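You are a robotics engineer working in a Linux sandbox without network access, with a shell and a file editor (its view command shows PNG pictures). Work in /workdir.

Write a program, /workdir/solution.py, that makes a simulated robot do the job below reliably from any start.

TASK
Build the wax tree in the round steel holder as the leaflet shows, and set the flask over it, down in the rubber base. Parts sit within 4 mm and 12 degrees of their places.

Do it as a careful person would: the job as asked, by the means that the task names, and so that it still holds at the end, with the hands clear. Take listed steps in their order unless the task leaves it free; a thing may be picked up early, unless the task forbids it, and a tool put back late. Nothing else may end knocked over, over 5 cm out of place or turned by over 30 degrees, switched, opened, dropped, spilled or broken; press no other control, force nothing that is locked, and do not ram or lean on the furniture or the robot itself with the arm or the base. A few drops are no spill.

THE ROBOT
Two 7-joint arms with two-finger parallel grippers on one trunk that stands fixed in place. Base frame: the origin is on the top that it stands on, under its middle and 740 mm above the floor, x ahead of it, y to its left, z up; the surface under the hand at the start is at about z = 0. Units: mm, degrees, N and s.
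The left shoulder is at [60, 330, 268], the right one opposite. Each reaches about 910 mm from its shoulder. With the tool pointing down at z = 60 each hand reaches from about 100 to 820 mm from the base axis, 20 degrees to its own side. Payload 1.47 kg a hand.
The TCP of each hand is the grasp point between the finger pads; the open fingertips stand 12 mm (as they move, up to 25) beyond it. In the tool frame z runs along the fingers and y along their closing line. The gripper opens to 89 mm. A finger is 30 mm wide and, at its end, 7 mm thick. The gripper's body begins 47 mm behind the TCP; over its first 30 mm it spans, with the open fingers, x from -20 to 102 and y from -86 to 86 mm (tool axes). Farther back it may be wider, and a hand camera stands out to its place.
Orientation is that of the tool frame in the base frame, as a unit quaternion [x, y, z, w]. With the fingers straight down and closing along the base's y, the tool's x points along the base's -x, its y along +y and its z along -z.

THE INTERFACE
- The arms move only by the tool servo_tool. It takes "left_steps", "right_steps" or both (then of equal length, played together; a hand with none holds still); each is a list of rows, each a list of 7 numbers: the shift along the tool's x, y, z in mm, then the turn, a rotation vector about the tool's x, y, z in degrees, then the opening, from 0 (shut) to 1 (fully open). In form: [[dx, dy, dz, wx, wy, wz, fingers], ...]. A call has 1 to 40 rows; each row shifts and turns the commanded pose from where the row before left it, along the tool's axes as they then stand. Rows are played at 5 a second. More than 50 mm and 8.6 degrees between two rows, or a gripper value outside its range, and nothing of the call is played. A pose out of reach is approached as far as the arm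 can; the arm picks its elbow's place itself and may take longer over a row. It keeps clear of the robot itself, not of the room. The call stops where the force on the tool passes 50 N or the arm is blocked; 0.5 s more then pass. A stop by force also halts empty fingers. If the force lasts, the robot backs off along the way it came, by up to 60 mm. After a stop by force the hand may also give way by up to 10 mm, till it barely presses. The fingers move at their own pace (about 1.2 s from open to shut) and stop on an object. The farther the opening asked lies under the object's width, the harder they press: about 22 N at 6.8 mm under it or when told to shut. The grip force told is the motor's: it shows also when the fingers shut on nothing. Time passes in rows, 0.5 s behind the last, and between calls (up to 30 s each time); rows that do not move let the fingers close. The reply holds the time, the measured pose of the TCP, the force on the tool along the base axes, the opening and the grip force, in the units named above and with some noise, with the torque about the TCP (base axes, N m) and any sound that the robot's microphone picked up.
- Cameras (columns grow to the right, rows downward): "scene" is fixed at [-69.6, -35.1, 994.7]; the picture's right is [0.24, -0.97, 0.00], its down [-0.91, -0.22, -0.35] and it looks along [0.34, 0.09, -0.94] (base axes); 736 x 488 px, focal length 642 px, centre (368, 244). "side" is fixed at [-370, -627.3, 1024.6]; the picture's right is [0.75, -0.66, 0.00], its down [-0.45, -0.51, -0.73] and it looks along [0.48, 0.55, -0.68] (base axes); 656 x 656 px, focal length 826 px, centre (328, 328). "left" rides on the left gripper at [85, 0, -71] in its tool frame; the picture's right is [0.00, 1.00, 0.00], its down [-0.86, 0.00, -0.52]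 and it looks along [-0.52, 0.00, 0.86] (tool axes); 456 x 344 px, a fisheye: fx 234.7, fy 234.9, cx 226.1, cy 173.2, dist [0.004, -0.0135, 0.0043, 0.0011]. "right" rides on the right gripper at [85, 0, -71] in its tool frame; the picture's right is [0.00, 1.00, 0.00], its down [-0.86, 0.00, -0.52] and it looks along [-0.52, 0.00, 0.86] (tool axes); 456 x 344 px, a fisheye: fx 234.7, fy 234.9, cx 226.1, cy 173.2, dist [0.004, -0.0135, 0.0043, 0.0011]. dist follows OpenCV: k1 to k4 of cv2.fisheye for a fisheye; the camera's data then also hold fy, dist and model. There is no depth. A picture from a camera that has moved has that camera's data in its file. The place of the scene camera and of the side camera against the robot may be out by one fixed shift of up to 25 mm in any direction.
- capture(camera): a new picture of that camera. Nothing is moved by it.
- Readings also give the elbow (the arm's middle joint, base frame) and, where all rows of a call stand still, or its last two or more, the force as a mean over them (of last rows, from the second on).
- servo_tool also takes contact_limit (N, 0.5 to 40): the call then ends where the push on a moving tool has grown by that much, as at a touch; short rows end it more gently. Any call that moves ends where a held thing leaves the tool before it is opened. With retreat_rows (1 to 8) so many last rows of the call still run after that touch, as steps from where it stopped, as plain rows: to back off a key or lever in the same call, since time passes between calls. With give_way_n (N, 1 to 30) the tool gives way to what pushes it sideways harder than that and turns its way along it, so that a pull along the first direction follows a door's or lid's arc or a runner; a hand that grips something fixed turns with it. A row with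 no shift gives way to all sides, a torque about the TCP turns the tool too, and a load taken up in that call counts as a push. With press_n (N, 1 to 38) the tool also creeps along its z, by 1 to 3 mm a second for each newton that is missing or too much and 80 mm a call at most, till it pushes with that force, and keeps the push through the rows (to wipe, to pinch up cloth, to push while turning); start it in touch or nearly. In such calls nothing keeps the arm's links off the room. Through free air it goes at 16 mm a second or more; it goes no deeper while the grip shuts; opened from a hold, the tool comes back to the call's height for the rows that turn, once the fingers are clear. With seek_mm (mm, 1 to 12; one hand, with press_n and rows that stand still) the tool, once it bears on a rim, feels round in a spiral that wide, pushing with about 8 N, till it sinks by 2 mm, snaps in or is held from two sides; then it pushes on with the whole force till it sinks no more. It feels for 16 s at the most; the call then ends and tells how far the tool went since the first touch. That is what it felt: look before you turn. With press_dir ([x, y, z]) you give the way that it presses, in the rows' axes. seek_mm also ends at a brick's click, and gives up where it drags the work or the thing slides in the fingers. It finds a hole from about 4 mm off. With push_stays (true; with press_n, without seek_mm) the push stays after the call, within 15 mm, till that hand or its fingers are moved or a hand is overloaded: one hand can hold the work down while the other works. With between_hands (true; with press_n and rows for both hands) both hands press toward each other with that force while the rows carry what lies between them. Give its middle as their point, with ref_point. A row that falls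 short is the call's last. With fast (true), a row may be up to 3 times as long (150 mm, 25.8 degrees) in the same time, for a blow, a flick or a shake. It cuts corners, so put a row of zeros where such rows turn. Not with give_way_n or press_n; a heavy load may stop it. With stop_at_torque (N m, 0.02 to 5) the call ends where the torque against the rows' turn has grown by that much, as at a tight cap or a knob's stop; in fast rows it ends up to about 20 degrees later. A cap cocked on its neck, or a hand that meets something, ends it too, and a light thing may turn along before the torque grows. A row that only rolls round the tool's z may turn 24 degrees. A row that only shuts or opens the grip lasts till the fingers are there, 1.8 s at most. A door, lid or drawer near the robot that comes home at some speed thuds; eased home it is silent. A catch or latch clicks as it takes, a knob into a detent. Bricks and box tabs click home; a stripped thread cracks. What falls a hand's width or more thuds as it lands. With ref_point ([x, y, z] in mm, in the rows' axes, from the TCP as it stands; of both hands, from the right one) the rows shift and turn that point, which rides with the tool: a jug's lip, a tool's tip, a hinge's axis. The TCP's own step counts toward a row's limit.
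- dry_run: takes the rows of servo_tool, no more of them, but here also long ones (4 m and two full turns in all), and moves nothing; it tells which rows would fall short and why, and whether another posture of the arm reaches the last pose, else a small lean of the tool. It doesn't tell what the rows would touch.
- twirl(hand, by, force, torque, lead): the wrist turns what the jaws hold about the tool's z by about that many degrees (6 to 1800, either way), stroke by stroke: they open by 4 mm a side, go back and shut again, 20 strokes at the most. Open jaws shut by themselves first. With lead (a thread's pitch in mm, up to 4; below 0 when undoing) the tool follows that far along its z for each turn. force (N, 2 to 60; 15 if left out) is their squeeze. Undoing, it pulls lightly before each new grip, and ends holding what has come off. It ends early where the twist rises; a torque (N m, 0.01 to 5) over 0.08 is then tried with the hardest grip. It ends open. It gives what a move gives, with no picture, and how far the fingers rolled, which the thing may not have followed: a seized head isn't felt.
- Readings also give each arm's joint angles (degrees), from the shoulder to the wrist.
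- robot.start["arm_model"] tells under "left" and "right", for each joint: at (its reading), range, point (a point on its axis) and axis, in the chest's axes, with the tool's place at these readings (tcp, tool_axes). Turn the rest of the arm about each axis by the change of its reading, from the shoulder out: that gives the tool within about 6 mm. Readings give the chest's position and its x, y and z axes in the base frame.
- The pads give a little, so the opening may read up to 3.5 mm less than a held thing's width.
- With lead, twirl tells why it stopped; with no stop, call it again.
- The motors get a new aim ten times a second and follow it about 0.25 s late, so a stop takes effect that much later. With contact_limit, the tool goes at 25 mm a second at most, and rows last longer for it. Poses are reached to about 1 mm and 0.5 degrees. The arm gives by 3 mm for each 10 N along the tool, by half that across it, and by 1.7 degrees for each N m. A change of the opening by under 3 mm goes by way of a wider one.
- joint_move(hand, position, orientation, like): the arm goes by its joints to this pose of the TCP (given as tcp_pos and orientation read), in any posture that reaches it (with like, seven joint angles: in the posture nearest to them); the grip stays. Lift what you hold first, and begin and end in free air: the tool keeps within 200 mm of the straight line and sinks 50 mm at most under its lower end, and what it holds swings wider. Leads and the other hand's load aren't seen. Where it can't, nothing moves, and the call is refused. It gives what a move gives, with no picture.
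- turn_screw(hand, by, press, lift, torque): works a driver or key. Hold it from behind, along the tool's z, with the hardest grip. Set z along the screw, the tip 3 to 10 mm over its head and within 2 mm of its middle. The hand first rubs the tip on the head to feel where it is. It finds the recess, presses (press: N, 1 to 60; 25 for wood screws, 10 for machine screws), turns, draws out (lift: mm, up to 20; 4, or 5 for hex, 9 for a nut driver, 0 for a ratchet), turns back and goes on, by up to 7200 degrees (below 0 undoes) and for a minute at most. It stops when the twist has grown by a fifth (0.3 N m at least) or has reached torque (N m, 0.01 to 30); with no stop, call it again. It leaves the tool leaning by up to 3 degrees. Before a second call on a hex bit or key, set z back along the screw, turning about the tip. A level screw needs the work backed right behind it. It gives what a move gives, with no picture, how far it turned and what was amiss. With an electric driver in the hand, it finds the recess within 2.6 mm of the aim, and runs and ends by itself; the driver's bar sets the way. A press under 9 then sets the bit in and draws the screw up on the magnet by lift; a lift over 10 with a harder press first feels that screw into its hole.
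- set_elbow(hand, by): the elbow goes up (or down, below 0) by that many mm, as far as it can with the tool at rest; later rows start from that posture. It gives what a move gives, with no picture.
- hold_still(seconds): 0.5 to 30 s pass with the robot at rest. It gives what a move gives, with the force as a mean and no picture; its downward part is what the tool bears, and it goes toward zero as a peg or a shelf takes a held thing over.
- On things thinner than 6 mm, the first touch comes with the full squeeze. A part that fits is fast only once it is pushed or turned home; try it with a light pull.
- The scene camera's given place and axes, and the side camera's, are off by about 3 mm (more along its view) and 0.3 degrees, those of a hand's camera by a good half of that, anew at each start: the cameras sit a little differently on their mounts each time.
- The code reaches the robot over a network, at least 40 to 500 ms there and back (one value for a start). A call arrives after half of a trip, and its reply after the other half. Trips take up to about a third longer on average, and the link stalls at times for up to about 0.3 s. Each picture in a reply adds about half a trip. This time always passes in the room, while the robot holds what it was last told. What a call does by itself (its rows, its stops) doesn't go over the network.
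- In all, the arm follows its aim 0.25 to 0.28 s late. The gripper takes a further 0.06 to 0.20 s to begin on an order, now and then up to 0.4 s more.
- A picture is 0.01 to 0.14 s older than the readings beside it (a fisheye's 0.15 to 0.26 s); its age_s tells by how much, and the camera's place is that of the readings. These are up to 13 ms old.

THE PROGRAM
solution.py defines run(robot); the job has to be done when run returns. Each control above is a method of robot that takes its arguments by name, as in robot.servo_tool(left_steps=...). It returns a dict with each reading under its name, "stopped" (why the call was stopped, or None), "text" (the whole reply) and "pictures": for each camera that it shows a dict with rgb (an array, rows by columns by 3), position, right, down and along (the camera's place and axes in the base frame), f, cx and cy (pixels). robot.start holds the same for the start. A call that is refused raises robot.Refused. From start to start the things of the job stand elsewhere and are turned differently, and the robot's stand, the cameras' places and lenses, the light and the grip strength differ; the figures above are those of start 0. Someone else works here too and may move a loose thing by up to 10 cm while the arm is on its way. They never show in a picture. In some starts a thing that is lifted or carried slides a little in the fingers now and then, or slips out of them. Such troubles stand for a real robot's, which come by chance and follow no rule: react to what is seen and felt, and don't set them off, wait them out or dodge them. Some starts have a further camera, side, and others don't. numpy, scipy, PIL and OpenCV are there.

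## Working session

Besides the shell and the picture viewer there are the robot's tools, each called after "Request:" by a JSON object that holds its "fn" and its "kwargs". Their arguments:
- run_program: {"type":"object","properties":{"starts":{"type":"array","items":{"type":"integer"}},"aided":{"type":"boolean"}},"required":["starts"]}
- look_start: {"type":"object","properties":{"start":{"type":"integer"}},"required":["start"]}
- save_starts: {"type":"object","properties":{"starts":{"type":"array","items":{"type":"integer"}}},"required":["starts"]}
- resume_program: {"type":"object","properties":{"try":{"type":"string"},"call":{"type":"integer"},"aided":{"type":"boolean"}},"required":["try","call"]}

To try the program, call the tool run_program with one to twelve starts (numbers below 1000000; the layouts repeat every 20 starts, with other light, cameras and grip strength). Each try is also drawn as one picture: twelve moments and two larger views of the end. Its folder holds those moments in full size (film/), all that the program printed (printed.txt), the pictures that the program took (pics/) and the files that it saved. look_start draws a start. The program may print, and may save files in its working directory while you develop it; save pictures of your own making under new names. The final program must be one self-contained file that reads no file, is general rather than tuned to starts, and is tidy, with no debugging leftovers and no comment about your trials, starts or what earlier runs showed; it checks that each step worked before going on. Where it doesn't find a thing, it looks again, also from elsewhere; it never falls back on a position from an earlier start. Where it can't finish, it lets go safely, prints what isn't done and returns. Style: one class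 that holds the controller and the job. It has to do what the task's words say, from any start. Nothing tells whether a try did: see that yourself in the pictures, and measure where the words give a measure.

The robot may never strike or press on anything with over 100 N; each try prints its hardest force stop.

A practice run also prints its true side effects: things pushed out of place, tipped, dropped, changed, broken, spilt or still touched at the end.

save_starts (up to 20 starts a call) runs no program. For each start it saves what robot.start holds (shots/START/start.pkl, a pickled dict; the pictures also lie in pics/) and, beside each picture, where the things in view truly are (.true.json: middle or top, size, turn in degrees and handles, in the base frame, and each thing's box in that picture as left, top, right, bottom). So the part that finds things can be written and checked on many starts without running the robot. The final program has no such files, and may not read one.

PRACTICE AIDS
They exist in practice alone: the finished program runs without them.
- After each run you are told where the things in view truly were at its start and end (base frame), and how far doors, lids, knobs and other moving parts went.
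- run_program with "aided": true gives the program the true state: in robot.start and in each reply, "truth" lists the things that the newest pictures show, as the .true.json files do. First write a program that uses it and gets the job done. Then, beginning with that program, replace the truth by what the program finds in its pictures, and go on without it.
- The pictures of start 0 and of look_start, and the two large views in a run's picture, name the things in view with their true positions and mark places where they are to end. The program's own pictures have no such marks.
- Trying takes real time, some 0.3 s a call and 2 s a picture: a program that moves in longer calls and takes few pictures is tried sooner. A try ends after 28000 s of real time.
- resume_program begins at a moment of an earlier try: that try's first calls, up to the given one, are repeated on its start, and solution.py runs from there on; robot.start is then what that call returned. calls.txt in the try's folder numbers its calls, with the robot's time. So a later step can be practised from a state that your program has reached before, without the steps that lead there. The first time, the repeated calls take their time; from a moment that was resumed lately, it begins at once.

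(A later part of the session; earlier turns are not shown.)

```bash
cd /workdir && cat src/8_handle.py src/9_job.py; cat mk.py
```

```text
    # ------------------------------------------------------------ handling

    def check_reach(self, hand, T):
        """Asks the robot whether it would follow a straight move."""
        reply = self.robot.dry_run(**{hand + "_steps": self.rows(hand, self.aim[hand], T, 10)})
        if "fall short" in reply["text"]:
            self.failed.append((hand, T))
            raise Setback(f"the {hand} arm cannot reach down there")

    def rise(self, hand, by=55):
        T = self.aim[hand]
        self.slide(hand, shifted(T, by * self.way_out(T)), step=10)

    def close_on(self, move):
        """Comes down on a thing from above it, and grips it."""
        hand, thing, grasp = move.hand, move.thing, move.hold
        T = thing.T @ inv(grasp.grip)
        way = self.way_out(T)
        if self.tightness(T, grasp.opening, self.room_without(thing), move.way.rise) == np.inf:
            raise Setback(f"there is no room to grip the {thing.kind}")
        self.check_reach(hand, T)
        self.set_jaws(hand, grasp.opening, still=0)
        touched = self.steer(hand, shifted(T, 20 * way), grasp.contact) or self.slide(
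            hand, shifted(self.aim[hand], (T[2, 3] - self.tool(hand)[2, 3]) * way), step=3, contact_limit=3)
        if self.tool(hand)[2, 3] - T[2, 3] < (2 if touched else 3):
            if touched:
                self.rise(hand, 0.5)
            self.set_jaws(hand, 0)
            if abs(self.opening(hand) - grasp.width) < 2:
                off = inv(self.tool(hand)) @ thing.T - grasp.grip
                return shifted(grasp.grip, off[:3, 3] * [1, 0, 1])
        self.failed.append((hand, T))
        thing.views = []
        self.withdraw(hand, grasp, move.way.rise)
        raise Setback(f"the {thing.kind} was not gripped")

    def hover(self, move):
        """Brings the empty hand over a thing, and looks."""
        if self.jaws[move.hand] != LOOKING:
            self.set_jaws(move.hand, LOOKING, still=0)
        self.travel(move.hand, move.way.above, [move.way.at])
        return self.look(move.hand)

    def withdraw(self, hand, grasp, by=55):
        self.set_jaws(hand, grasp.opening)
        self.rise(hand, by)
        self.set_jaws(hand, LOOKING, still=0)

    def sight(self, move):
        """Brings the empty hand over a loose thing and makes sure that it still lies there."""
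        thing = move.thing
        before, view = thing.T, self.hover(move)
        self.take_stock([view], middle_of(thing), 130)
        if not self.sightings(thing, [view]):
            self.failed.append((move.hand, thing.T @ inv(move.hold.grip)))
            raise Setback(f"the {thing.kind} is hidden from the hand")
        if all(thing is not t for t in self.things) or not alike(before, thing.T, 8, 15) or (
                thing.leans and not thing.views):
            raise Setback(f"the {thing.kind} has moved")

    def drag(self, move):
        """Draws a lying part into the open with the tips of the shut fingers."""
        hand, thing = move.hand, move.thing
        self.sight(move)
        T = thing.T @ inv(move.hold.grip)
        self.check_reach(hand, T)
        self.set_jaws(hand, 0)
        if not self.steer(hand, shifted(T, 10 * Z), move.hold.contact):
            self.slide(hand, shifted(T, -6 * Z), step=1.5, contact_limit=1.5)
            self.press(hand, 2, move.shift)
        self.withdraw(hand, move.hold)
        self.give_up(thing)

    def pick(self, move):
        hand, thing = move.hand, move.thing
        self.sight(move)
        load = new_thing(thing.kind, self.close_on(move))
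        load.hold, load.width, load.setbacks = move.hold, self.opening(hand), 0
        load.unsure = move.goal.depth > 0 and move.hold.slack != BY_SHAFT and thing.kind != "flask"
        self.load[hand] = load
        self.awkward += [thing.T] * (move.goal.depth == 0)
        self.forget(thing)
        self.survey_room()
        self.rise(hand, move.way.rise)
        self.check_held(hand)

    def holds(self, hand):
        return self.opening(hand) > max(0.4 * self.load[hand].width, 1)

    def check_held(self, hand):
        if not self.holds(hand):
            raise Setback(f"the {self.load[hand].kind} slipped out")

    def foot(self, hand):
        return (self.tool(hand) @ self.load[hand].T)[:3, 3]

    def let_go(self, hand):
        load = self.load[hand]
        thing = new_thing(load.kind, self.tool(hand) @ load.T)
        self.load[hand] = None
        self.things.append(thing)
        self.withdraw(hand, load.hold)
        return thing

    def deliver(self, hand, seat):
        """Takes the held part to its seat or, where that cannot be, to the rack or a free spot."""
        load = self.load[hand]
        hopeful = seat and load.setbacks < 5
        if hopeful and load.unsure:
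            self.show(hand)
        for goals in self.goal_sets(load, seat) if hopeful else [self.table_goals(load)]:
            best = self.best_goal(hand, load.hold, load.T, goals, {})
            if best:
                _, goal, way = best
                self.travel(hand, way.above, [way.at])
                self.check_held(hand)
                return self.insert(hand, goal) if goal.depth else self.set_down(hand, goal)
        raise Setback(f"there is no place for the {load.kind}")

    def set_down(self, hand, goal):
        T = shifted(goal.T @ inv(self.load[hand].T), -6 * Z)
        self.check_reach(hand, T)
        if not self.slide(hand, shifted(T, 16 * Z), step=10, contact_limit=3):
            self.slide(hand, T, step=2, contact_limit=2.5)
        self.check_held(hand)
        self.leave_loose(hand, goal)

    def leave_loose(self, hand, goal):
        thing = self.let_go(hand)
        thing.T = self.resting(thing.kind, goal.T[:3, :3], middle_of(thing))
        self.take_stock([self.look(hand)], middle_of(thing), 60)

    def insert(self, hand, goal):
        """Puts the held part into a hole of the rack or into its seat, and lets go."""
        load, seat, view = self.load[hand], goal.seat, self.look(hand)
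        self.check_grip(hand, view)
        if not seat:
            goal.T = shifted(goal.T, self.follow_rack(goal.T[:3, 3], view))
        elif load.kind not in ROUND:
            self.refit(seat.on, view)
            goal.T = pose(goal.T[:3, :3], self.place_of(seat))
        self.check_reach(hand, goal.T @ inv(load.T))
        if not (self.socket_in(hand, goal) if seat and seat.radius else self.press_in(hand, goal)):
            load.unsure = load.kind not in ROUND
            self.holes = [hole for hole in self.holes if norm((hole - goal.T[:3, 3])[:2]) > 5]
            self.rise(hand, goal.rise)
            raise Setback(f"the {load.kind} did not go in")
        if not seat:
            return self.leave_loose(hand, goal)
        self.tree[seat.name] = part = self.let_go(hand)
        part.fixed, part.T = True, pose(rz(heading(part.T[:, 0])), self.place_of(seat))
        self.inspect(hand, seat)

    def press_in(self, hand, goal):
        """Feels for the mouth of a hole and pushes the part home; tells whether it got there.

        A part that sticks on the way in is worked down. So is one that lands on a rim which cannot give way.
        """
        load = self.load[hand]
        T, foot = goal.T @ inv(load.T), load.T[:3, 3]
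        firm = goal.seat and self.tree[goal.seat.on].kind in ROUND

        def left():
            self.check_held(hand)
            return self.foot(hand)[2] - goal.T[2, 3]

        for probe in PROBES:
            self.steer(hand, shifted(T, probe + (goal.depth + 2.5) * Z), foot)
            for force in (3, 5):
                if left() > 1 and (force == 3 or goal.seat or left() < goal.depth - 0.7):
                    self.slide(hand, shifted(self.aim[hand], -(left() + 0.5 + 0.3 * force) * Z),
                               step=0.2 * force, contact_limit=force)
            if goal.seat and 1 < left() < goal.depth + (3 if firm else -0.7):
                self.press(hand, 9, 0 * X, seek_mm=3)
            if left() < (6 if load.kind == "flask" else 2):
                return left() > -3.5 and norm((self.foot(hand) - goal.T[:3, 3])[:2]) < 7
            if left() > goal.depth + 3:
                return False
            self.slide(hand, shifted(self.aim[hand], (goal.depth + 2.5 - left()) * Z), step=3)
        return False

    def socket_in(self, hand, goal):
        """Lowers a ring into its socket, and turns the runner to its bearing with it.

        The runner is too light to be felt: a stem that lands on the rim tips it instead. On the
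        outer rim that brings the hole under the stem, so the aim is a little outside the middle.
        """
        load, seat = self.load[hand], goal.seat
        T, foot, runner = goal.T @ inv(load.T), load.T[:3, 3], self.tree[seat.on]
        for outside in (0.7, 1.5, 0):
            if self.steer(hand, shifted(T, outside * goal.outward + (seat.depth + 1.5) * Z), foot):
                return False
            self.slide(hand, shifted(self.aim[hand], (goal.T[2, 3] + 3 - self.foot(hand)[2]) * Z), step=1)
            if self.lean_of(seat.on, self.look(hand)) < 4.5:
                break
            self.slide(hand, shifted(self.aim[hand], (seat.depth - 1) * Z), step=1)
        else:
            return False
        self.follow(seat.on, pose(rz(heading(runner.T[:, 0]) - self.bearing(seat.on)), runner.T[:3, 3]))
        self.slide(hand, shifted(self.aim[hand], self.place_of(seat) + 0.5 * Z - self.foot(hand)), step=1)
        self.check_held(hand)
        return True

    def bearing(self, name):
        """How far a runner is turned from where the leaflet shows it."""
        return wrap(heading(self.tree[name].T[:, 0]) - 180, 72)

    def inspect(self, hand, seat):
        """Checks that the part stands in its seat, after the hand has left it."""
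        view = self.look(hand)
        self.refit(seat.on if seat.radius else seat.name, view)
        part = self.tree[seat.name]
        if part.kind not in (*ROUND, *RINGS) and (agreement([view], part) < 0.22 or self.lean_of(seat.name, view) > 13):
            self.give_up(part)
        if seat.name not in self.tree or not self.confirm(seat, [view]):
            raise Setback(f"the {seat.name} is not in its place")

    def is_askew(self, seat):
        off = abs(self.yaw_error(seat, self.tree[seat.name].T))
        if seat.radius:
            return off > 6 or (seat.name.endswith("5") and abs(self.bearing(seat.on)) > 2.5)
        return off > (10 if seat.kind == "runner" else 5)

    def square_up(self, seat):
        """Turns a part in its seat; a ring takes its runner along to the right bearing."""
        part = self.tree[seat.name]
        support = self.tree[seat.on]
        R = rz(heading(part.T[:, 0]) - self.yaw_error(seat, part.T))
        place = support.T[:3, 3] + rz(seat.yaw) @ [seat.radius, 0, seat.height]
        move = self.plan_turn(part, pose(R, place))
        if move is None:
            raise Setback(f"the {seat.name} cannot be turned")
        hand = move.hand
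        self.refit(seat.on if seat.radius else seat.name, self.hover(move))
        grip = self.close_on(move)
        self.slide(hand, shifted(pose(R, place) @ inv(grip), 0.3 * Z), step=2, contact_limit=8)
        turned = self.tool(hand) @ grip
        self.withdraw(hand, move.hold)
        if seat.radius:
            self.follow(seat.on, pose(rz(heading(support.T[:, 0]) - self.bearing(seat.on)), support.T[:3, 3]))
        part.T = pose(rz(heading(turned[:, 0])), self.place_of(seat))
        self.inspect(hand, seat)

    # ------------------------------------------------------------ the job

    def loose(self, kind=None):
        return [t for t in self.things if not t.fixed and t.kind != "rack" and kind in (None, t.kind)]

    def strays(self, seat):
        """What lies in the holder or close against it, and has to go before the base comes."""
        return [t for t in self.loose() if seat.kind == "base" and t.kind not in ROUND
                and norm((skin_of(t) - self.holder)[:, :2], axis=1).min() < (72 if t.T[2, 2] < 0.7 else 62)]

    def choose(self, parts, seat):
        """The move that brings one of the parts furthest towards the seat, or None."""
        parts = sorted(parts, key=lambda part: norm(middle_of(part) - self.holder))
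        for sets in itertools.zip_longest(*(self.goal_sets(part, seat) for part in parts), fillvalue=[]):
            moves = []
            for part, goals in zip(parts, sets):
                if goals and not any(move.cost < 170 for move in moves):
                    moves += filter(None, [self.plan(part, goals)])
            if moves:
                return min(moves, key=lambda move: move.cost)
        return None

    def fetch(self, seat):
        """Picks up a part for the seat, or one that first has to be put elsewhere."""
        strays = self.strays(seat)
        parts = strays or self.loose(seat.kind)
        if not parts:
            self.search()
            if not self.loose(seat.kind):
                raise Setback(f"no {seat.kind} is to be seen")
            return
        for part in parts:
            if part.leans and not part.views:
                self.examine(part)
                return
        if not self.holes and seat.radius:
            self.find_holes()
        move = self.choose(parts, seat)
        if move:
            return self.pick(move)
        part, failed, self.failed = parts[self.random.integers(len(parts))], self.failed, []
        move = part.views and not failed and part.T[2, 2] < 0.7 and self.plan_drag(part)
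        if move:
            return self.drag(move)
        self.examine(part)
        raise Setback(f"there is no way to grip the {part.kind}")

    def advance(self, seat):
        """Takes the next step towards filling a seat; tells whether it is filled."""
        holding = [hand for hand in HANDS if self.load[hand]]
        if holding:
            self.deliver(holding[0], seat)
        elif seat.name not in self.tree:
            self.fetch(seat)
        elif self.is_askew(seat):
            self.square_up(seat)
        else:
            return True
        return False

    def recover(self):
        """After a setback: notes what has slipped out, and looks for it."""
        self.readings = self.robot.hold_still(seconds=0.5)
        for hand, load in self.load.items():
            if load and self.holds(hand):
                load.setbacks += 1
            elif load:
                self.lost[load.kind] = apply(self.tool(hand), middle_of(load)) * [1, 1, 0]
                self.load[hand] = None
                self.rise(hand, np.clip(SHAPES[load.kind].height + 70 - self.tool(hand)[2, 3], 40, 100))
                self.search()

    def fill(self, seat):
        trouble = "it would not stay in place"
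        for _ in range(40):
            first = next((s for s in SEATS[:SEATS.index(seat)] if s.name not in self.tree), seat)
            try:
                if self.advance(first):
                    return
            except Setback as setback:
                trouble = setback
                self.recover()
        raise Setback(trouble)

    def review(self, stage):
        """Checks the top parts of a stage from several sides; tells whether all are as they should be."""
        seats = [seat for seat in stage if seat.radius or seat.kind in ("heart", "flask")]
        views = self.look_round(self.place_of(seats[0]) * Z + self.holder + 20 * Z, 3, 170 + 90 * (len(seats) < 2))
        if not views:
            return True
        self.refit(seats[0].on if seats[0].radius else seats[0].name, *views)
        for seat in [seat for seat in seats if self.confirm(seat, views)]:
            part = self.tree[seat.name]
            if seat.kind == "flask":
                T = best_fit("flask", [part.T, shifted(part.T, 12 * Z)], views, FREE)
                if T[2, 3] > part.T[2, 3] + 3 or angle(T[:3, 2], Z) > 3:
                    part.T, part.fixed = T, False
                    del self.tree[seat.name]
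            else:
                T = best_fit(part.kind, [part.T], views, ROCKING)
                part.T = pose(rz(heading(T[:, 0])), part.T[:3, 3])
        return all(seat.name in self.tree and not self.is_askew(seat) for seat in seats)

    def build(self, stage):
        for checked in (False, False, True):
            for seat in stage:
                self.fill(seat)
            if checked or self.review(stage):
                return

    def empty(self, hand):
        """Puts down what the hand still holds: on a free spot, or else where it is."""
        for _ in range(3):
            with contextlib.suppress(Setback):
                if self.load[hand]:
                    self.deliver(hand, None)
        if self.load[hand]:
            self.slide(hand, shifted(self.aim[hand], -self.foot(hand)[2] * Z), step=10, contact_limit=2)
            self.let_go(hand)

    def work(self):
        try:
            self.survey()
            for stage in STAGES:
                self.build(stage)
        except Setback as setback:
            print(f"Stopped: {setback}. Not done:", ", ".join(s.name for s in SEATS if s.name not in self.tree))
        for hand in HANDS:
            self.empty(hand)
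        for hand in HANDS:
            with contextlib.suppress(Setback):
                self.park(hand)


def run(robot):
    WaxTreeJob(robot).work()
import sys,glob,base64,os
a=sys.argv[1:]
s=''.join(open(f).read() for f in sorted(glob.glob('/workdir/src/*.py')))
if a[:1]!=['final']:
    s+=open('/workdir/dev_head.py').read()
    for x in a:
        if x.endswith('.pkl'): s+='STATE=(%d,%r)\n'%(int(x[-8:-4]),base64.b64encode(open(x,'rb').read()))
        elif x.isdigit(): s+='UNTIL=%s\n'%x
        elif x.endswith('.py'): s+=open(x).read()
open('/workdir/solution.py','w').write(s);compile(s,'solution.py','exec');print(len(s.split('\n')),'lines')
```

```bash
cd /workdir && cat src/2b_holds.py; head -30 src/3_vision.py; cat dev_head.py; cat lg.py job.py t28.py t31.py t57.py t58.py t59.py
```

```text
# ---------------------------------------------------------------- grips and seats

# How exactly a hold controls its part: to move it aside, to set it in a firm hole, in a loose socket.
ROUGH, FAIR, EXACT = range(3)


def hold(frame, tilt, width, below, gap, slack, grade, cost=0):
    """A way to grip a part. The frame lies at the point to be gripped, z up, y along the closing line.

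    The fingers reach `below` under that point; tilted, they do so with one corner. The result's
    grip is the part's pose in the tool frame.
    """
    R, a = tool_axes(0, tilt), np.radians(abs(tilt))
    inset = below / (np.sin(a) + np.cos(a))
    contact = np.array([np.sign(tilt) * (15 - inset), 0, finger_reach(width) - inset])
    return SimpleNamespace(grip=inv(frame @ pose(R, -R @ contact)), contact=contact, width=width,
                           opening=width + 2 * gap, slack=slack, grade=grade, cost=cost)


def upright_holds(tips, width, gap, yaw_step):
    slack = BY_FACES if yaw_step == 180 else BY_SHAFT
    return [hold(pose(rz(yaw), (tips + 6) * Z), tilt, width, 6, gap, slack, EXACT, 2 * abs(tilt))
            for yaw in range(0, 360, yaw_step) for tilt in (0, 22, -22, 38, -38)]


def lying_frames(height):
    for up, along in itertools.product((Y, -Y), (Z, -Z)):
        yield pose(np.array([along, np.cross(up, along), up]).T, height * Z)


def lying_holds(height, width, below):
    return [hold(frame, tilt, width, below, 3, BY_EDGES, FAIR, 30 + abs(abs(tilt) - 45))
            for frame in lying_frames(height) for tilt in (0, 25, -25, 35, -35, 45, -45, 55, -55, 62, -62)]


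def ring_holds(kind):
    """Holds for a lying ring: across it, askew across it, by its stem, or by its wall."""
    centre, inner, _, _ = RINGS[kind]
    holds = lying_holds(centre + 0.2, 23.2, 3.4)
    for frame, way, tilt in itertools.product(lying_frames(centre), (25, -25), (0, 40, -40)):
        holds.append(hold(frame @ pose(rz(way)), tilt, 23.5, 3.2, 3, BY_EDGES, ROUGH, 60))
    for frame, tilt in itertools.product(lying_frames(7), (32, -32, 45, -45, 58, -58)):
        holds.append(hold(frame, tilt, 4, 1.4, 3, BY_EDGES, ROUGH, 130))
    for a, up, along in itertools.product((0, 45, -45, 90, -90, 130, -130), (Y, -Y), (X, -X)):
        outer, half_width = ring_cut(kind, a)
        point = (inner - 0.9 + outer) / 2 * Z + (half_width - 2) * up
        frame = pose(ry(a), centre * Z) @ pose(np.array([along, np.cross(up, along), up]).T, point)
        holds += [hold(frame, tilt, outer - inner + 0.9, 2, 2.6, BY_EDGES, ROUGH, 110 + 2 * abs(abs(tilt) - 45))
                  for tilt in (33, -33, 45, -45, 58, -58)]
    skin = SHAPES[kind].skin
    return [grasp for grasp in holds if box_gaps(hand_boxes(grasp.opening), apply(grasp.grip, skin)).min() > 0.8]


# Seen from the side, a held part appears this much farther from the hand's own camera than it is.
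GAUGE_OFFSET = np.array([0.3, 0, -0.45])
# The opening of an empty hand that hovers over its work: wide enough to look between the fingers.
LOOKING = 50
# How far the flask is lifted to clear the tree.
OVER_TREE = 140
# Where both hands work most easily, and how far a part is drawn that lies too close to something.
MAT_MIDDLE, DRAG = np.array([330, 30, 0]), 40
HOLDS = {
    "base": upright_holds(7, 16, 5, 30),
    "short trunk": upright_holds(10, 11.9, 4, 30) + lying_holds(14, 11.9, 4.5),
    "long trunk": upright_holds(32, 11.9, 3, 18) + lying_holds(34, 11.9, 4.5),
    "runner": upright_holds(8.5, 14.5, 2.75, 18),
    "heart": upright_holds(27.4, 5.8, 3, 180) + lying_holds(30, 23.6, 2.6),
    "signet": upright_holds(31, 10.5, 2.5, 180) + ring_holds("signet"),
    "band": upright_holds(24, 8.8, 3, 180) + ring_holds("band"),
    "flask": [hold(pose(rz(yaw)) @ pose(p=(0, 47.8 * side, 106)), 0, 4.4, 6, 4, BY_EDGES, EXACT)
              for yaw in range(0, 360, 18) for side in (1, -1)]}


def new_seat(name, kind, on, height, depth, yaw=None, radius=0):
    """A part's place on another: its height there, how deep it goes in, its turn, its distance from the axis."""
    return SimpleNamespace(name=name, kind=kind, on=on, height=height, depth=depth, yaw=yaw, radius=radius)


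def ring_seats(kind, runner):
    """The sockets in an order that keeps the loose runner in balance."""
    return [new_seat(f"{kind} {k + 1}", kind, runner, 2.6, 8, yaw, SOCKET_CIRCLE)
            for k, yaw in enumerate((36, 180, -36, 108, -108))]


SEATS = [new_seat("rubber base", "base", "holder", 4, 6),
         new_seat("short trunk", "short trunk", "rubber base", 9.3, 7),
         new_seat("lower runner", "runner", "short trunk", 19.2, 7.8, 180),
         *ring_seats("signet", "lower runner"),
         new_seat("long trunk", "long trunk", "lower runner", 10.2, 7.8),
         new_seat("upper runner", "runner", "long trunk", 37.2, 7.8, 180),
         *ring_seats("band", "upper runner"),
         new_seat("heart", "heart", "upper runner", 10.2, 7.8, 90),
         new_seat("flask", "flask", "rubber base", 5, 14)]
# After each stage the tree is checked, since the next one closes it in.
STAGES = SEATS[:8], SEATS[8:-1], SEATS[-1:]
# Where a part's foot is tried, from the aimed place, when it lands on the rim of its hole.
PROBES = [0 * X, *(1.3 * rz(a) @ X for a in (0, 180, 120, 300, 60, 240))]


def new_goal(T, cost, grade=ROUGH, depth=0, seat=None, rise=55):
    """A pose for a part: on the mat, in a hole of some depth, or in its seat."""
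    outward = rz(seat.yaw) @ X if seat and seat.radius else 0 * X
    return SimpleNamespace(T=T, cost=cost, grade=grade, depth=depth, seat=seat, rise=rise, outward=outward)

# ---------------------------------------------------------------- pictures

# The colours of the things as ratios to the colour of the mat.
COLOURS = {"red": (1.05, 0.35, 0.37), "purple": (0.76, 0.45, 0.95), "blue": (0.41, 0.72, 1.08),
           "olive": (0.56, 0.49, 0.37), "black": (0.43, 0.35, 0.41), "wood": (1.4, 0.95, 0.78)}
# Places of the cameras for an overview of the mat, with the hand's yaw and tilt.
STATIONS = {"right": [(370, -20, 330, 180, -10), (440, -70, 270, 180, -15), (440, -260, 270, 150, -15),
                      (290, -270, 270, 180, 0), (230, -130, 270, 180, 5)],
            "left": [(230, 110, 270, 180, 5), (300, 300, 270, 180, 5), (340, 400, 270, -140, -10),
                     (490, 380, 420, 180, -30), (440, 320, 270, -170, -15), (440, 120, 270, 180, -15),
                     (400, 200, 400, -150, -10)]}


def given_camera(picture):
    u, _, vt = np.linalg.svd(np.array([picture["right"], picture["down"], picture["along"]]).T)
    return pose(u @ vt, picture["position"])


def make_view(picture, hand, camera, screens):
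    """A picture with its camera; screens are the poses and boxes of the hands that may hide things."""
    rgb = np.asarray(picture["rgb"], np.float32)
    smooth = cv2.GaussianBlur(rgb, (0, 0), 2)[::4, ::4].reshape(-1, 3)
    smooth = smooth[smooth.min(1) > 25]
    green = smooth[:, 1] ** 2 / (smooth[:, 0] * smooth[:, 2])
    mat = np.median(smooth[green > np.percentile(green, 80)], axis=0)
    return SimpleNamespace(
        hand=hand, screens=screens, camera=camera, maps={}, open=None,
        focal=np.array([picture["f"], picture["fy"]]), dist=tuple(picture["dist"]),
        centre=np.array([picture["cx"], picture["cy"]]), colour=(rgb / mat).astype(np.float32))


import pickle,builtins,traceback,base64,time as _time,copy as _copy
np.set_printoptions(precision=1,suppress=True,linewidth=220)
_log=open('log.txt','w')
def log(*a): builtins.print(*a,file=_log,flush=True)
class Tap:
    """development only: logs every call and keeps the pictures with the truth"""
    def __init__(s,r): s._r=r;s.Refused=r.Refused;s.start=r.start;s.n=0;s.t=0;s.truth=None;s.extra=None
    def __getattr__(s,name):
        def call(**kw):
            try: o=getattr(s._r,name)(**kw)
            except s.Refused as e: log('   !REFUSED',name,str(e)[:18],kw.get('hand',''),np.round(kw.get('position',0)),np.round(kw.get('like',0),1));raise
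            s.n+=1;s.t=o.get('time_s',s.t)
            if name=='capture':
                t=o.get('truth');s.truth=t['things'] if isinstance(t,dict) else t
                pickle.dump(dict(o,truth=s.truth,extra=s.extra() if s.extra else None),open('cap%04d.pkl'%s.n,'wb'))
                log('   #%d capture'%s.n,kw['camera'])
            elif name=='dry_run':
                if 'short' in o['text']: log('   !dry',o['text'][:300])
            elif name!='hold_still':
                h=kw.get('hand') or ('left' if 'left_steps' in kw else 'right')
                snd=[l for l in o['text'].split('\n') if 'sound' in l or 'heard' in l or 'short' in l]
                st=o['stopped'] or '';st='TOUCH' if 'as much as was asked' in st else st[:160]
                log('   #%d %.0fs %s %s'%(s.n,s.t,name[:5],h[0]),np.array(o[h+'_tcp_pos']),'F',np.array(o[h+'_wrist_force']),'w',o[h+'_gripper_width'],(str(np.array(o[h+'_joint angles']).round().astype(int))+(' !DEV like %s'%np.array(kw['like']).round().astype(int) if abs(np.array(kw['like'])-o[h+'_joint angles']).max()>15 else '')) if name[0]=='j' else 'L%s'%kw.get('contact_limit',''),st,snd or '')
            return o
        return call
def _bare(t):
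    return None if t is None else SimpleNamespace(**{**vars(t),'views':[]})
def _state(j):
    th=[_bare(t) for t in j.things];ix={id(t):k for k,t in enumerate(j.things)}
    return dict(things=th,tree={n:th[ix[id(t)]] for n,t in j.tree.items() if id(t) in ix},load={h:_bare(l) for h,l in j.load.items()},aim=j.aim,jaws=j.jaws,mount=j.mount,holder=j.holder,holes=j.holes,trail={h:t[-4:] for h,t in j.trail.items()},failed=j.failed,lost=j.lost,awkward=j.awkward,readings={k:v for k,v in j.readings.items() if k not in('pictures','truth')})
def _d(t): return '%s%s y%.0f t%.0f s%.2f%s'%(t.kind,middle_of(t).round(1),heading(t.T[:,0]),angle(t.T[:3,2],Z),t.score,'L'*t.leans)
def _hook(name,before=None,after=None):
    f=getattr(WaxTreeJob,name)
    def g(j,*a,**k):
        c=before(j,*a) if before else None
        r=f(j,*a,**k)
        if after: after(j,r,c,*a)
        return r
    setattr(WaxTreeJob,name,g)
_adv=WaxTreeJob.advance
def _advance(j,seat):
    pickle.dump(_state(j),open('state%04d.pkl'%j.robot.n,'wb'))
    try: return _adv(j,seat)
    except Setback as e: log('SETBACK #%d'%j.robot.n,seat.name,e);raise
WaxTreeJob.advance=_advance
_hook('fill',lambda j,s:(s.name not in j.tree) and log('== %s #%d %.0fs'%(s.name,j.robot.n,j.robot.t)))
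_hook('survey',None,lambda j,r,c:log('SURVEY missing',j.missing(),'\n  '+'\n  '.join(_d(t) for t in j.things)))
_hook('calibrate',lambda j,v:dict(j.mount),lambda j,r,c,v:log('CALIB',r,[(h,(inv(c[h])@j.mount[h])[:3,3].round(2),turn_vector((inv(c[h])@j.mount[h])[:3,:3]).round(2)) for h in HANDS],j.holder))
_hook('pick',lambda j,m:log('PICK #%d'%j.robot.n,m.hand,_d(m.thing),'tilt %.0f cost %.0f'%(angle((m.thing.T@inv(m.hold.grip))[:3,2],-Z),m.way.cost),'hold',m.hold.cost,'seat' if m.goal.seat else 'rack' if m.goal.depth else 'aside'),lambda j,r,c,m:log(' got w %.1f (%.1f)'%(j.load[m.hand].width,m.hold.width),_d(m.thing)))
def _g(j,r,c,h,v):
    l=j.load[h];log(' GAUGE #%d'%j.robot.n,len(v),l.kind,'agree %.2f'%agreement(v,new_thing(l.kind,r)),'dfoot',(r-l.T)[:3,3].round(1),'drot',turn_vector(r[:3,:3]@l.T[:3,:3].T).round(1))
_hook('gauge',None,_g)
_hook('lean_of',None,lambda j,r,c,n,v:log(' LEAN #%d %.1f'%(j.robot.n,r)))
_hook('find_holes',None,lambda j,r,c:log('HOLES',*[apply(inv(j.all_of('rack')[0].T),h)[:2].round(1) for h in j.holes]))
_hook('refit',lambda j,n,*v:j.tree[n].T,lambda j,r,c,n,*v:log(' REFIT #%d'%j.robot.n,n,(j.tree[n].T-c)[:2,3].round(1),'yaw %.1f -> %.1f'%(heading(c[:,0]),heading(j.tree[n].T[:,0])),'agree %.2f'%agreement([j.unhidden(u,j.tree[n],j.tree.values()) for u in v],j.tree[n])))
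def _i(j,h,g): j._goal=g;log(' INSERT #%d'%j.robot.n,g.seat.name if g.seat else 'rack',h,'yaw %.0f'%heading(g.T[:,0]),'lean %.0f'%angle(j.tool(h)[:3,2],-Z))
_hook('insert',_i)
_hook('set_down',lambda j,h,g:setattr(j,'_goal',g))
_hook('let_go',lambda j,h:log(' LETGO foot',j.foot(h),'off',(j.foot(h)-j._goal.T[:3,3]).round(1) if hasattr(j,'_goal') else ''))
_hook('square_up',lambda j,s:log(' TURN #%d'%j.robot.n,s.name,'%.1f'%j.yaw_error(s,j.tree[s.name].T)))
_hook('search',lambda j,*p:j.missing() and log('SEARCH #%d'%j.robot.n,j.missing(),*p),lambda j,r,c,*p:j.missing() and log(' still missing',j.missing()))
_hook('examine',lambda j,t:log('EXAMINE #%d'%j.robot.n,_d(t)),lambda j,r,c,t:log('  ->',[_d(u) for u in j.things if norm(middle_of(u)-middle_of(t))<30]))
_hook('follow_rack',None,lambda j,r,c,*a:log(' RACKSHIFT',r))
_hook('confirm',lambda j,s,V:log(' CONFIRM #%d'%j.robot.n,s.name,['%.2f'%likeness(v,s.kind,j.tree[s.name].T,4)[0] for v in V]))
_hook('review',None,lambda j,r,c,st:log('REVIEW #%d'%j.robot.n,r,[(s.name,round(j.yaw_error(s,j.tree[s.name].T))) for s in st if s.name in j.tree and s.yaw is not None]))
def _ts(j,r,c,*a):
    now={id(t) for t in j.things};was={id(t) for t in c}
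    if len(was)>2:
        for t in c:
            if id(t) not in now: log(' -lost #%d'%j.robot.n,_d(t))
        for t in j.things:
            if id(t) not in was: log(' +new #%d'%j.robot.n,_d(t))
_hook('take_stock',lambda j,*a:list(j.things),_ts)
_hook('drag',lambda j,m:log('DRAG #%d'%j.robot.n,m.hand,_d(m.thing),m.shift,'tilt %.0f'%angle((m.thing.T@inv(m.hold.grip))[:3,2],-Z)))
_hook('press',None,lambda j,r,c,h,*a:log(' SEEK #%d'%j.robot.n,(j.foot(h)-j._goal.T[:3,3]).round(1) if j.load[h] else '',[l[:150] for l in j.readings['text'].split('\n') if not l.startswith(('left_','right_','chest','time'))][:2]))
STATE=None;UNTIL=None
def run(robot):
    r=Tap(robot)
    if STATE:
        n,st=STATE;st=pickle.loads(base64.b64decode(st));r.n=n
        r.start=dict(st['readings'],pictures={h:dict(right=X,down=Y,along=Z,position=0*X) for h in HANDS})
    j=WaxTreeJob(r);r.extra=lambda:_state(j)
    if STATE:
        vars(j).update(st);[vars(t).setdefault('hold',None) for t in j.things];j.furnish(j.holder);j.survey=lambda:None
    if UNTIL:
        global STAGES
        full=[len(g) for g in STAGES];STAGES=[g for g in ([x for x in g if any(x is y for y in SEATS[:UNTIL])] for g in STAGES) if g]
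        rv=j.review;j.review=lambda st:len(st)!=full[[g[0] is st[0] for g in STAGES].index(True)] or rv(st)
    try: j.work()
    except Exception: log('CRASH',traceback.format_exc());builtins.print('CRASH')
    log('END %.0fs #%d'%(r.t,r.n),'cpu %.0f'%_time.process_time())
import sys,re
# lg.py RUN [pattern] [lo hi]: summary of a run's log
run=sys.argv[1];pat=sys.argv[2] if len(sys.argv)>2 and sys.argv[2] else r"^==|SETBACK|CRASH|Error|END|SEARCH|EXAMINE|TURN|-lost|\+new|!dry|missing \['|REVIEW.*False|stopped"
lo,hi=(int(sys.argv[3]),int(sys.argv[4])) if len(sys.argv)>4 else (0,99999)
h='';prev=None;n=0;cur=0
for l in open('/workdir/runs/%s/log.txt'%run):
    m=re.search(r'#(\d+)',l)
    if m: cur=int(m[1])
    if not lo<=cur<=hi or not re.search(pat,l): continue
    l=re.sub(r'stopped \([a-z]* hand\): ','',l.rstrip());l=re.sub(r'; the commanded.*','',l);l=re.sub(r'  +',' ',l)
    if l.startswith('=='): h+=' '+l[3:].split(' #')[0].replace(' ','');continue
    if h: print('=='+h);h=''
    k=re.sub(r'#\d+','',l)
    if k==prev: n+=1;continue
    if n: print('   (x%d)'%(n+1))
    n=0;prev=k;print(l[:220])
if n: print('   (x%d)'%(n+1))
if h: print('=='+h)
import glob,pickle,sys,time as _t
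exec(open('/workdir/data.py').read())
exec(''.join(open(f).read() for f in sorted(glob.glob('/workdir/src/[4-9]_*.py'))))
def job(st):
    if isinstance(st,str): st=pickle.load(open(st,'rb'))
    if not isinstance(st,dict): st=vars(st)
    j=WaxTreeJob.__new__(WaxTreeJob);j.lost={};j.awkward=[];vars(j).update(st);[vars(t).setdefault('hold',None) for t in j.things];j.random=np.random.default_rng(0);j.trail={h:[] for h in HANDS};j.furnish(j.holder);return j
import sys,glob,pickle,numpy as np
run=sys.argv[1];lo=int(sys.argv[2]);hi=int(sys.argv[3]);last={}
for f in sorted(glob.glob('/workdir/runs/%s/cap*.pkl'%run)):
    n=int(f[-8:-4])
    if not lo<=n<=hi: continue
    o=pickle.load(open(f,'rb'));out=[]
    for t in o['truth'] or []:
        if sys.argv[4] in t['name']:
            s='(%d,%d,%d)y%d t%d'%(*t['centre'],t['yaw'],t['tilt'])
            if s not in last: out.append(s)
            last[s]=1
    if out: print(n,' '.join(out))
exec(open('/workdir/data.py').read())
run=sys.argv[1];ims=[]
for n in map(int,sys.argv[2:]):
    v=cap(run,n);im=np.clip((v.rgb[...,::-1]/255.)**.7*255,0,255).astype(np.uint8);ims.append(label(np.ascontiguousarray(im),str(n)))
sheet(ims,min(3,len(ims)))
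exec(open('/workdir/job.py').read())
# t57.py RUN mm caps...: crops round the rack with its outline and holes
run=sys.argv[1];ims=[]
for n in map(int,sys.argv[3:]):
    v=cap(run,n);s=v.state;r=[t for t in s.things if t.kind=='rack'][0]
    im,pr=crop(v,middle_of(r),float(sys.argv[2]),440)
    for t in s.things:
        if norm(middle_of(t)-middle_of(r))<150:
            for u in pr(apply(t.T,outline(v,SHAPES[t.kind],t.T)[0][::2])): cv2.circle(im,tuple(int(a) for a in np.round(u)),0,(0,255,255),-1)
    for h in s.holes: cv2.circle(im,tuple(int(a) for a in np.round(pr(h))),5,(0,0,255),1)
    ims.append(label(im,str(n)))
sheet(ims,min(3,len(ims)))
exec(open('/workdir/job.py').read())
# t58.py RUN mm caps...: crops round the held part with its outline
run=sys.argv[1];ims=[]
for n in map(int,sys.argv[3:]):
    v=cap(run,n);s=v.state;h=[k for k in HANDS if s.load[k]][0];T=v.tool[h]@s.load[h].T
    ims.append(label(drawn(v,[(s.load[h].kind,T)],400,float(sys.argv[2])),str(n)))
    tr=[u for u in v.truth if KIND.get(u['name'])==s.load[h].kind and norm(np.array(u['centre'])-apply(T,SHAPES[s.load[h].kind].middle))<25]
    print(n,'model centre',apply(T,[0,0,20.2]).round(1),'tilt %.0f'%angle(T[:3,2],Z),[(u['centre'],u['tilt'],u['yaw']) for u in tr])
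sheet(ims,min(3,len(ims)))
exec(open('/workdir/job.py').read())
import re
out=[]
for f in sorted(glob.glob('runs/019*/log.txt')+glob.glob('runs/023*/log.txt')+glob.glob('runs/027*/log.txt')):
    run=f[5:-8];g=None;ins=None
    for l in open(f):
        m=re.match(r' GAUGE #(\d+) 2 (signet|band) agree ([\d.]+)',l)
        if m: g=m;ins=None
        if re.match(r' INSERT #\d+ (signet|band)',l): ins=l
        m=re.match(r' LEAN #(\d+) ([\d.]+)',l)
        if m and g and ins:
            o=pickle.load(open('runs/%s/cap%04d.pkl'%(run,int(m[1])),'rb'));s=o['extra'];h=[k for k in HANDS if s['load'][k]]
            if h:
                h=h[0];r=s['readings'];T=pose(Rotation.from_quat(r[h+'_orientation']).as_matrix(),r[h+'_tcp_pos'])@s['load'][h].T
                tr=[u for u in o['truth'] if KIND.get(u['name'])==g[2] and norm(np.array(u['centre'])-apply(T,[0,0,20]))<10]
                if tr: out.append((run,int(g[1]),g[2],float(g[3]),tr[0]['tilt'],float(m[2])))
            g=None
pickle.dump(out,open('q4.pkl','wb'))
for kind in RINGS:
    a=np.array([o[3:] for o in out if o[2]==kind]);print(kind,len(a),'tilt hist',np.bincount(a[:,1].astype(int)),'first lean>4.5',(a[:,2]>4.5).sum(),'agree pct',np.percentile(a[:,0],[5,25,50,75]))
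for o in out:
    if o[4]>2 or o[5]>4.5: print(o)
```

```bash
cd /workdir && python lg.py 027_start18 "^==|SETBACK|CRASH|END|SEARCH|EXAMINE|TURN|-lost|\+new|!dry|PICK|DRAG|SURVEY|HOLES" | head -120
```

```text
HOLES [ 19.6 -79.3] [ 19.8 -39.7] [19.6 0. ] [19.7 39.8] [19.8 79.7]
SURVEY missing []
== rubberbase
EXAMINE #87 signet[297.3 -52.2 10.9] y30 t93 s0.93L
 +new #96 signet[297.2 -52.1 10.5] y30 t93 s0.93L
PICK #96 left signet[297.2 -52.1 10.5] y30 t93 s0.93L tilt 43 cost 30 hold 60 aside
PICK #121 right base[ 438.7 -217.4 10. ] y-0 t0 s0.83 tilt 0 cost 29 hold 0 seat
== shorttrunk
PICK #146 left short trunk[558.2 231.1 13.5] y2 t0 s0.96 tilt 0 cost 28 hold 0 seat
== lowerrunner
PICK #171 left runner[ 214.5 -164.6 6.4] y44 t0 s0.97 tilt 0 cost 30 hold 0 seat
== signet1
PICK #193 left signet[295.7 180. 4.2] y1 t85 s0.98 tilt 50 cost 50 hold 40 rack
PICK #227 left signet[154.1 171.6 33.3] y-90 t0 s0.92 tilt 38 cost 24 hold 76 seat
== signet2
PICK #258 left signet[404.4 4.2 4.2] y99 t85 s0.95 tilt 40 cost 46 hold 30 rack
SETBACK #285 signet 2 the signet slipped out
SEARCH #287 ['signet']
 +new #297 signet[177.3 268.4 4.2] y15 t85 s0.95
PICK #297 left signet[177.3 268.4 4.2] y15 t85 s0.95 tilt 40 cost 56 hold 30 rack
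PICK #339 left signet[154.3 171.6 33.3] y-91 t0 s0.85 tilt 38 cost 23 hold 76 seat
== signet3
PICK #371 right signet[295.3 83.8 4.2] y-152 t85 s0.97 tilt 40 cost 71 hold 30 rack
PICK #411 right signet[153.8 170.9 33.3] y-89 t0 s0.95 tilt 22 cost 81 hold 44 seat
== signet4
PICK #445 right signet[468.4 -46.8 4.2] y107 t85 s0.95 tilt 20 cost 33 hold 50 aside
PICK #465 left signet[279.6 76. 4.2] y122 t85 s0.92 tilt 40 cost 56 hold 30 rack
PICK #500 left signet[155.2 171.2 33.3] y-90 t0 s0.85 tilt 22 cost 84 hold 44 seat
== signet5
PICK #529 left signet[97.9 89.3 4.2] y48 t85 s0.68 tilt 36 cost 38 hold 60 aside
 -lost #533 signet[96.6 90.6 4.2] y42 t85 s0.60
 +new #533 signet[99.6 85.5 8.4] y-131 t104 s0.57L
SETBACK #533 signet 5 the signet has moved
EXAMINE #534 signet[99.6 85.5 8.4] y-131 t104 s0.57L
 +new #545 signet[97.5 89. 4.2] y49 t85 s0.68
PICK #545 left signet[97.5 89. 4.2] y49 t85 s0.68 tilt 36 cost 29 hold 60 aside
PICK #566 left signet[286.2 78.3 4.2] y92 t85 s0.65 tilt 40 cost 16 hold 30 rack
 -lost #599 signet[151.9 172.9 33.3] y-93 t0 s0.60
 +new #599 signet[ 64.6 188.1 4.2] y-82 t85 s0.64
PICK #599 left signet[ 64.6 188.1 4.2] y-82 t85 s0.64 tilt 40 cost 167 hold 30 rack
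 -lost #609 signet[ 65. 187.9 4.2] y-81 t85 s0.60
 +new #609 signet[156.2 172.2 31.3] y-100 t54 s0.73L
SETBACK #609 signet 5 the signet has moved
EXAMINE #610 signet[156.2 172.2 31.3] y-100 t54 s0.73L
 +new #636 signet[159.5 168.3 33.3] y98 t0 s0.59
PICK #636 right signet[159.5 168.3 33.3] y98 t0 s0.59 tilt 22 cost 82 hold 44 seat
SETBACK #653 signet 5 the signet was not gripped
PICK #654 left signet[160.6 172.4 33.3] y98 t0 s0.75 tilt 22 cost 70 hold 44 seat
SETBACK #670 signet 5 the signet was not gripped
PICK #671 left signet[160.2 171.1 33.3] y108 t0 s0.75 tilt 38 cost 47 hold 76 seat
SETBACK #684 signet 5 the signet was not gripped
PICK #685 right signet[161.2 174.7 33.3] y108 t0 s0.66 tilt 38 cost 102 hold 76 seat
SETBACK #701 signet 5 the signet was not gripped
PICK #702 left signet[162.9 177.9 33.3] y108 t0 s0.69 tilt 22 cost 126 hold 44 seat
SETBACK #718 signet 5 the signet was not gripped
PICK #719 right signet[163.2 178.6 33.3] y93 t0 s0.60 tilt 22 cost 139 hold 44 seat
SETBACK #734 signet 5 the signet was not gripped
PICK #735 left signet[162.4 179.2 33.3] y88 t0 s0.77 tilt 22 cost 136 hold 44 seat
SETBACK #741 signet 5 the signet has moved
PICK #742 right signet[159.7 181.6 33.3] y105 t0 s0.60 tilt 38 cost 180 hold 76 seat
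 -lost #748 signet[160.5 180.6 33.3] y91 t0 s0.60
 +new #748 signet[162.7 172.6 33.3] y94 t0 s0.60
SETBACK #748 signet 5 the signet has moved
PICK #749 right signet[162.7 172.6 33.3] y94 t0 s0.60 tilt 38 cost 134 hold 76 seat
SETBACK #762 signet 5 the signet was not gripped
PICK #763 left signet[162.6 172.8 33.3] y87 t0 s0.69 tilt 22 cost 130 hold 44 seat
SETBACK #769 signet 5 the signet has moved
PICK #770 left signet[164.4 173.5 33.3] y72 t0 s0.72 tilt 22 cost 159 hold 44 seat
SETBACK #782 signet 5 the signet was not gripped
PICK #783 right signet[164.4 170.3 33.3] y73 t0 s0.68 tilt 22 cost 214 hold 44 seat
SETBACK #797 signet 5 the signet was not gripped
PICK #798 left signet[162. 171.7 33.3] y74 t0 s0.76 tilt 38 cost 157 hold 76 seat
SETBACK #813 signet 5 the signet was not gripped
PICK #814 left signet[160.7 175.9 33.3] y75 t0 s0.69 tilt 22 cost 245 hold 44 seat
SETBACK #827 signet 5 the signet was not gripped
PICK #828 right signet[161.9 171.5 33.3] y81 t0 s0.60 tilt 38 cost 230 hold 76 seat
SETBACK #845 signet 5 the signet was not gripped
PICK #846 right signet[164.3 174.7 33.3] y69 t0 s0.73 tilt 22 cost 285 hold 44 seat
SETBACK #860 signet 5 the signet was not gripped
PICK #861 left signet[164.4 174.1 33.3] y78 t0 s0.86 tilt 22 cost 264 hold 44 seat
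SETBACK #875 signet 5 the signet was not gripped
PICK #876 left signet[163.8 174.2 33.3] y79 t0 s0.73 tilt 38 cost 252 hold 76 seat
SETBACK #887 signet 5 the signet was not gripped
PICK #888 left signet[163.5 172.6 33.3] y84 t0 s0.69 tilt 22 cost 352 hold 44 seat
SETBACK #903 signet 5 the signet was not gripped
PICK #904 right signet[164.1 168. 33.3] y82 t0 s0.79 tilt 0 cost 384 hold 0 seat
SETBACK #924 signet 5 the signet was not gripped
PICK #925 left signet[163.8 173. 33.3] y84 t0 s0.60 tilt 38 cost 400 hold 76 seat
SETBACK #942 signet 5 the signet was not gripped
PICK #943 right signet[161.5 177. 33.3] y94 t0 s0.69 tilt 22 cost 436 hold 44 seat
SETBACK #958 signet 5 the signet was not gripped
PICK #959 left signet[159.8 172.9 33.3] y100 t0 s0.72 tilt 38 cost 372 hold 76 seat
SETBACK #974 signet 5 the signet was not gripped
PICK #975 right signet[159.4 171.4 33.3] y88 t0 s0.76 tilt 38 cost 354 hold 76 seat
SETBACK #983 signet 5 there is no room to grip the signet
PICK #984 right signet[158.4 173.5 33.3] y95 t0 s0.72 tilt 22 cost 463 hold 44 seat
SETBACK #1000 signet 5 the signet was not gripped
PICK #1001 right signet[159.6 173.7 33.3] y95 t0 s0.81 tilt 38 cost 454 hold 76 seat
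SETBACK #1012 signet 5 the signet was not gripped
PICK #1013 right signet[159.6 171.7 33.3] y86 t0 s0.65 tilt 38 cost 410 hold 76 seat
SETBACK #1026 signet 5 the signet was not gripped
PICK #1027 left signet[160.3 173.7 33.3] y81 t0 s0.73 tilt 22 cost 494 hold 44 seat
SETBACK #1042 signet 5 the signet was not gripped
PICK #1043 left signet[161. 171.5 33.3] y75 t0 s0.75 tilt 38 cost 486 hold 76 seat
SETBACK #1060 signet 5 the signet was not gripped
PICK #1061 right signet[159. 174.2 33.3] y76 t0 s0.68 tilt 22 cost 567 hold 44 seat
SETBACK #1075 signet 5 the signet was not gripped
PICK #1076 left signet[156.4 172.6 33.3] y75 t0 s0.72 tilt 0 cost 625 hold 0 seat
SETBACK #1094 signet 5 the signet was not gripped
PICK #1095 left signet[156.2 174.1 33.3] y65 t0 s0.60 tilt 22 cost 488 hold 44 seat
SETBACK #1106 signet 5 the signet was not gripped
END 2024s #1111 cpu 287
```

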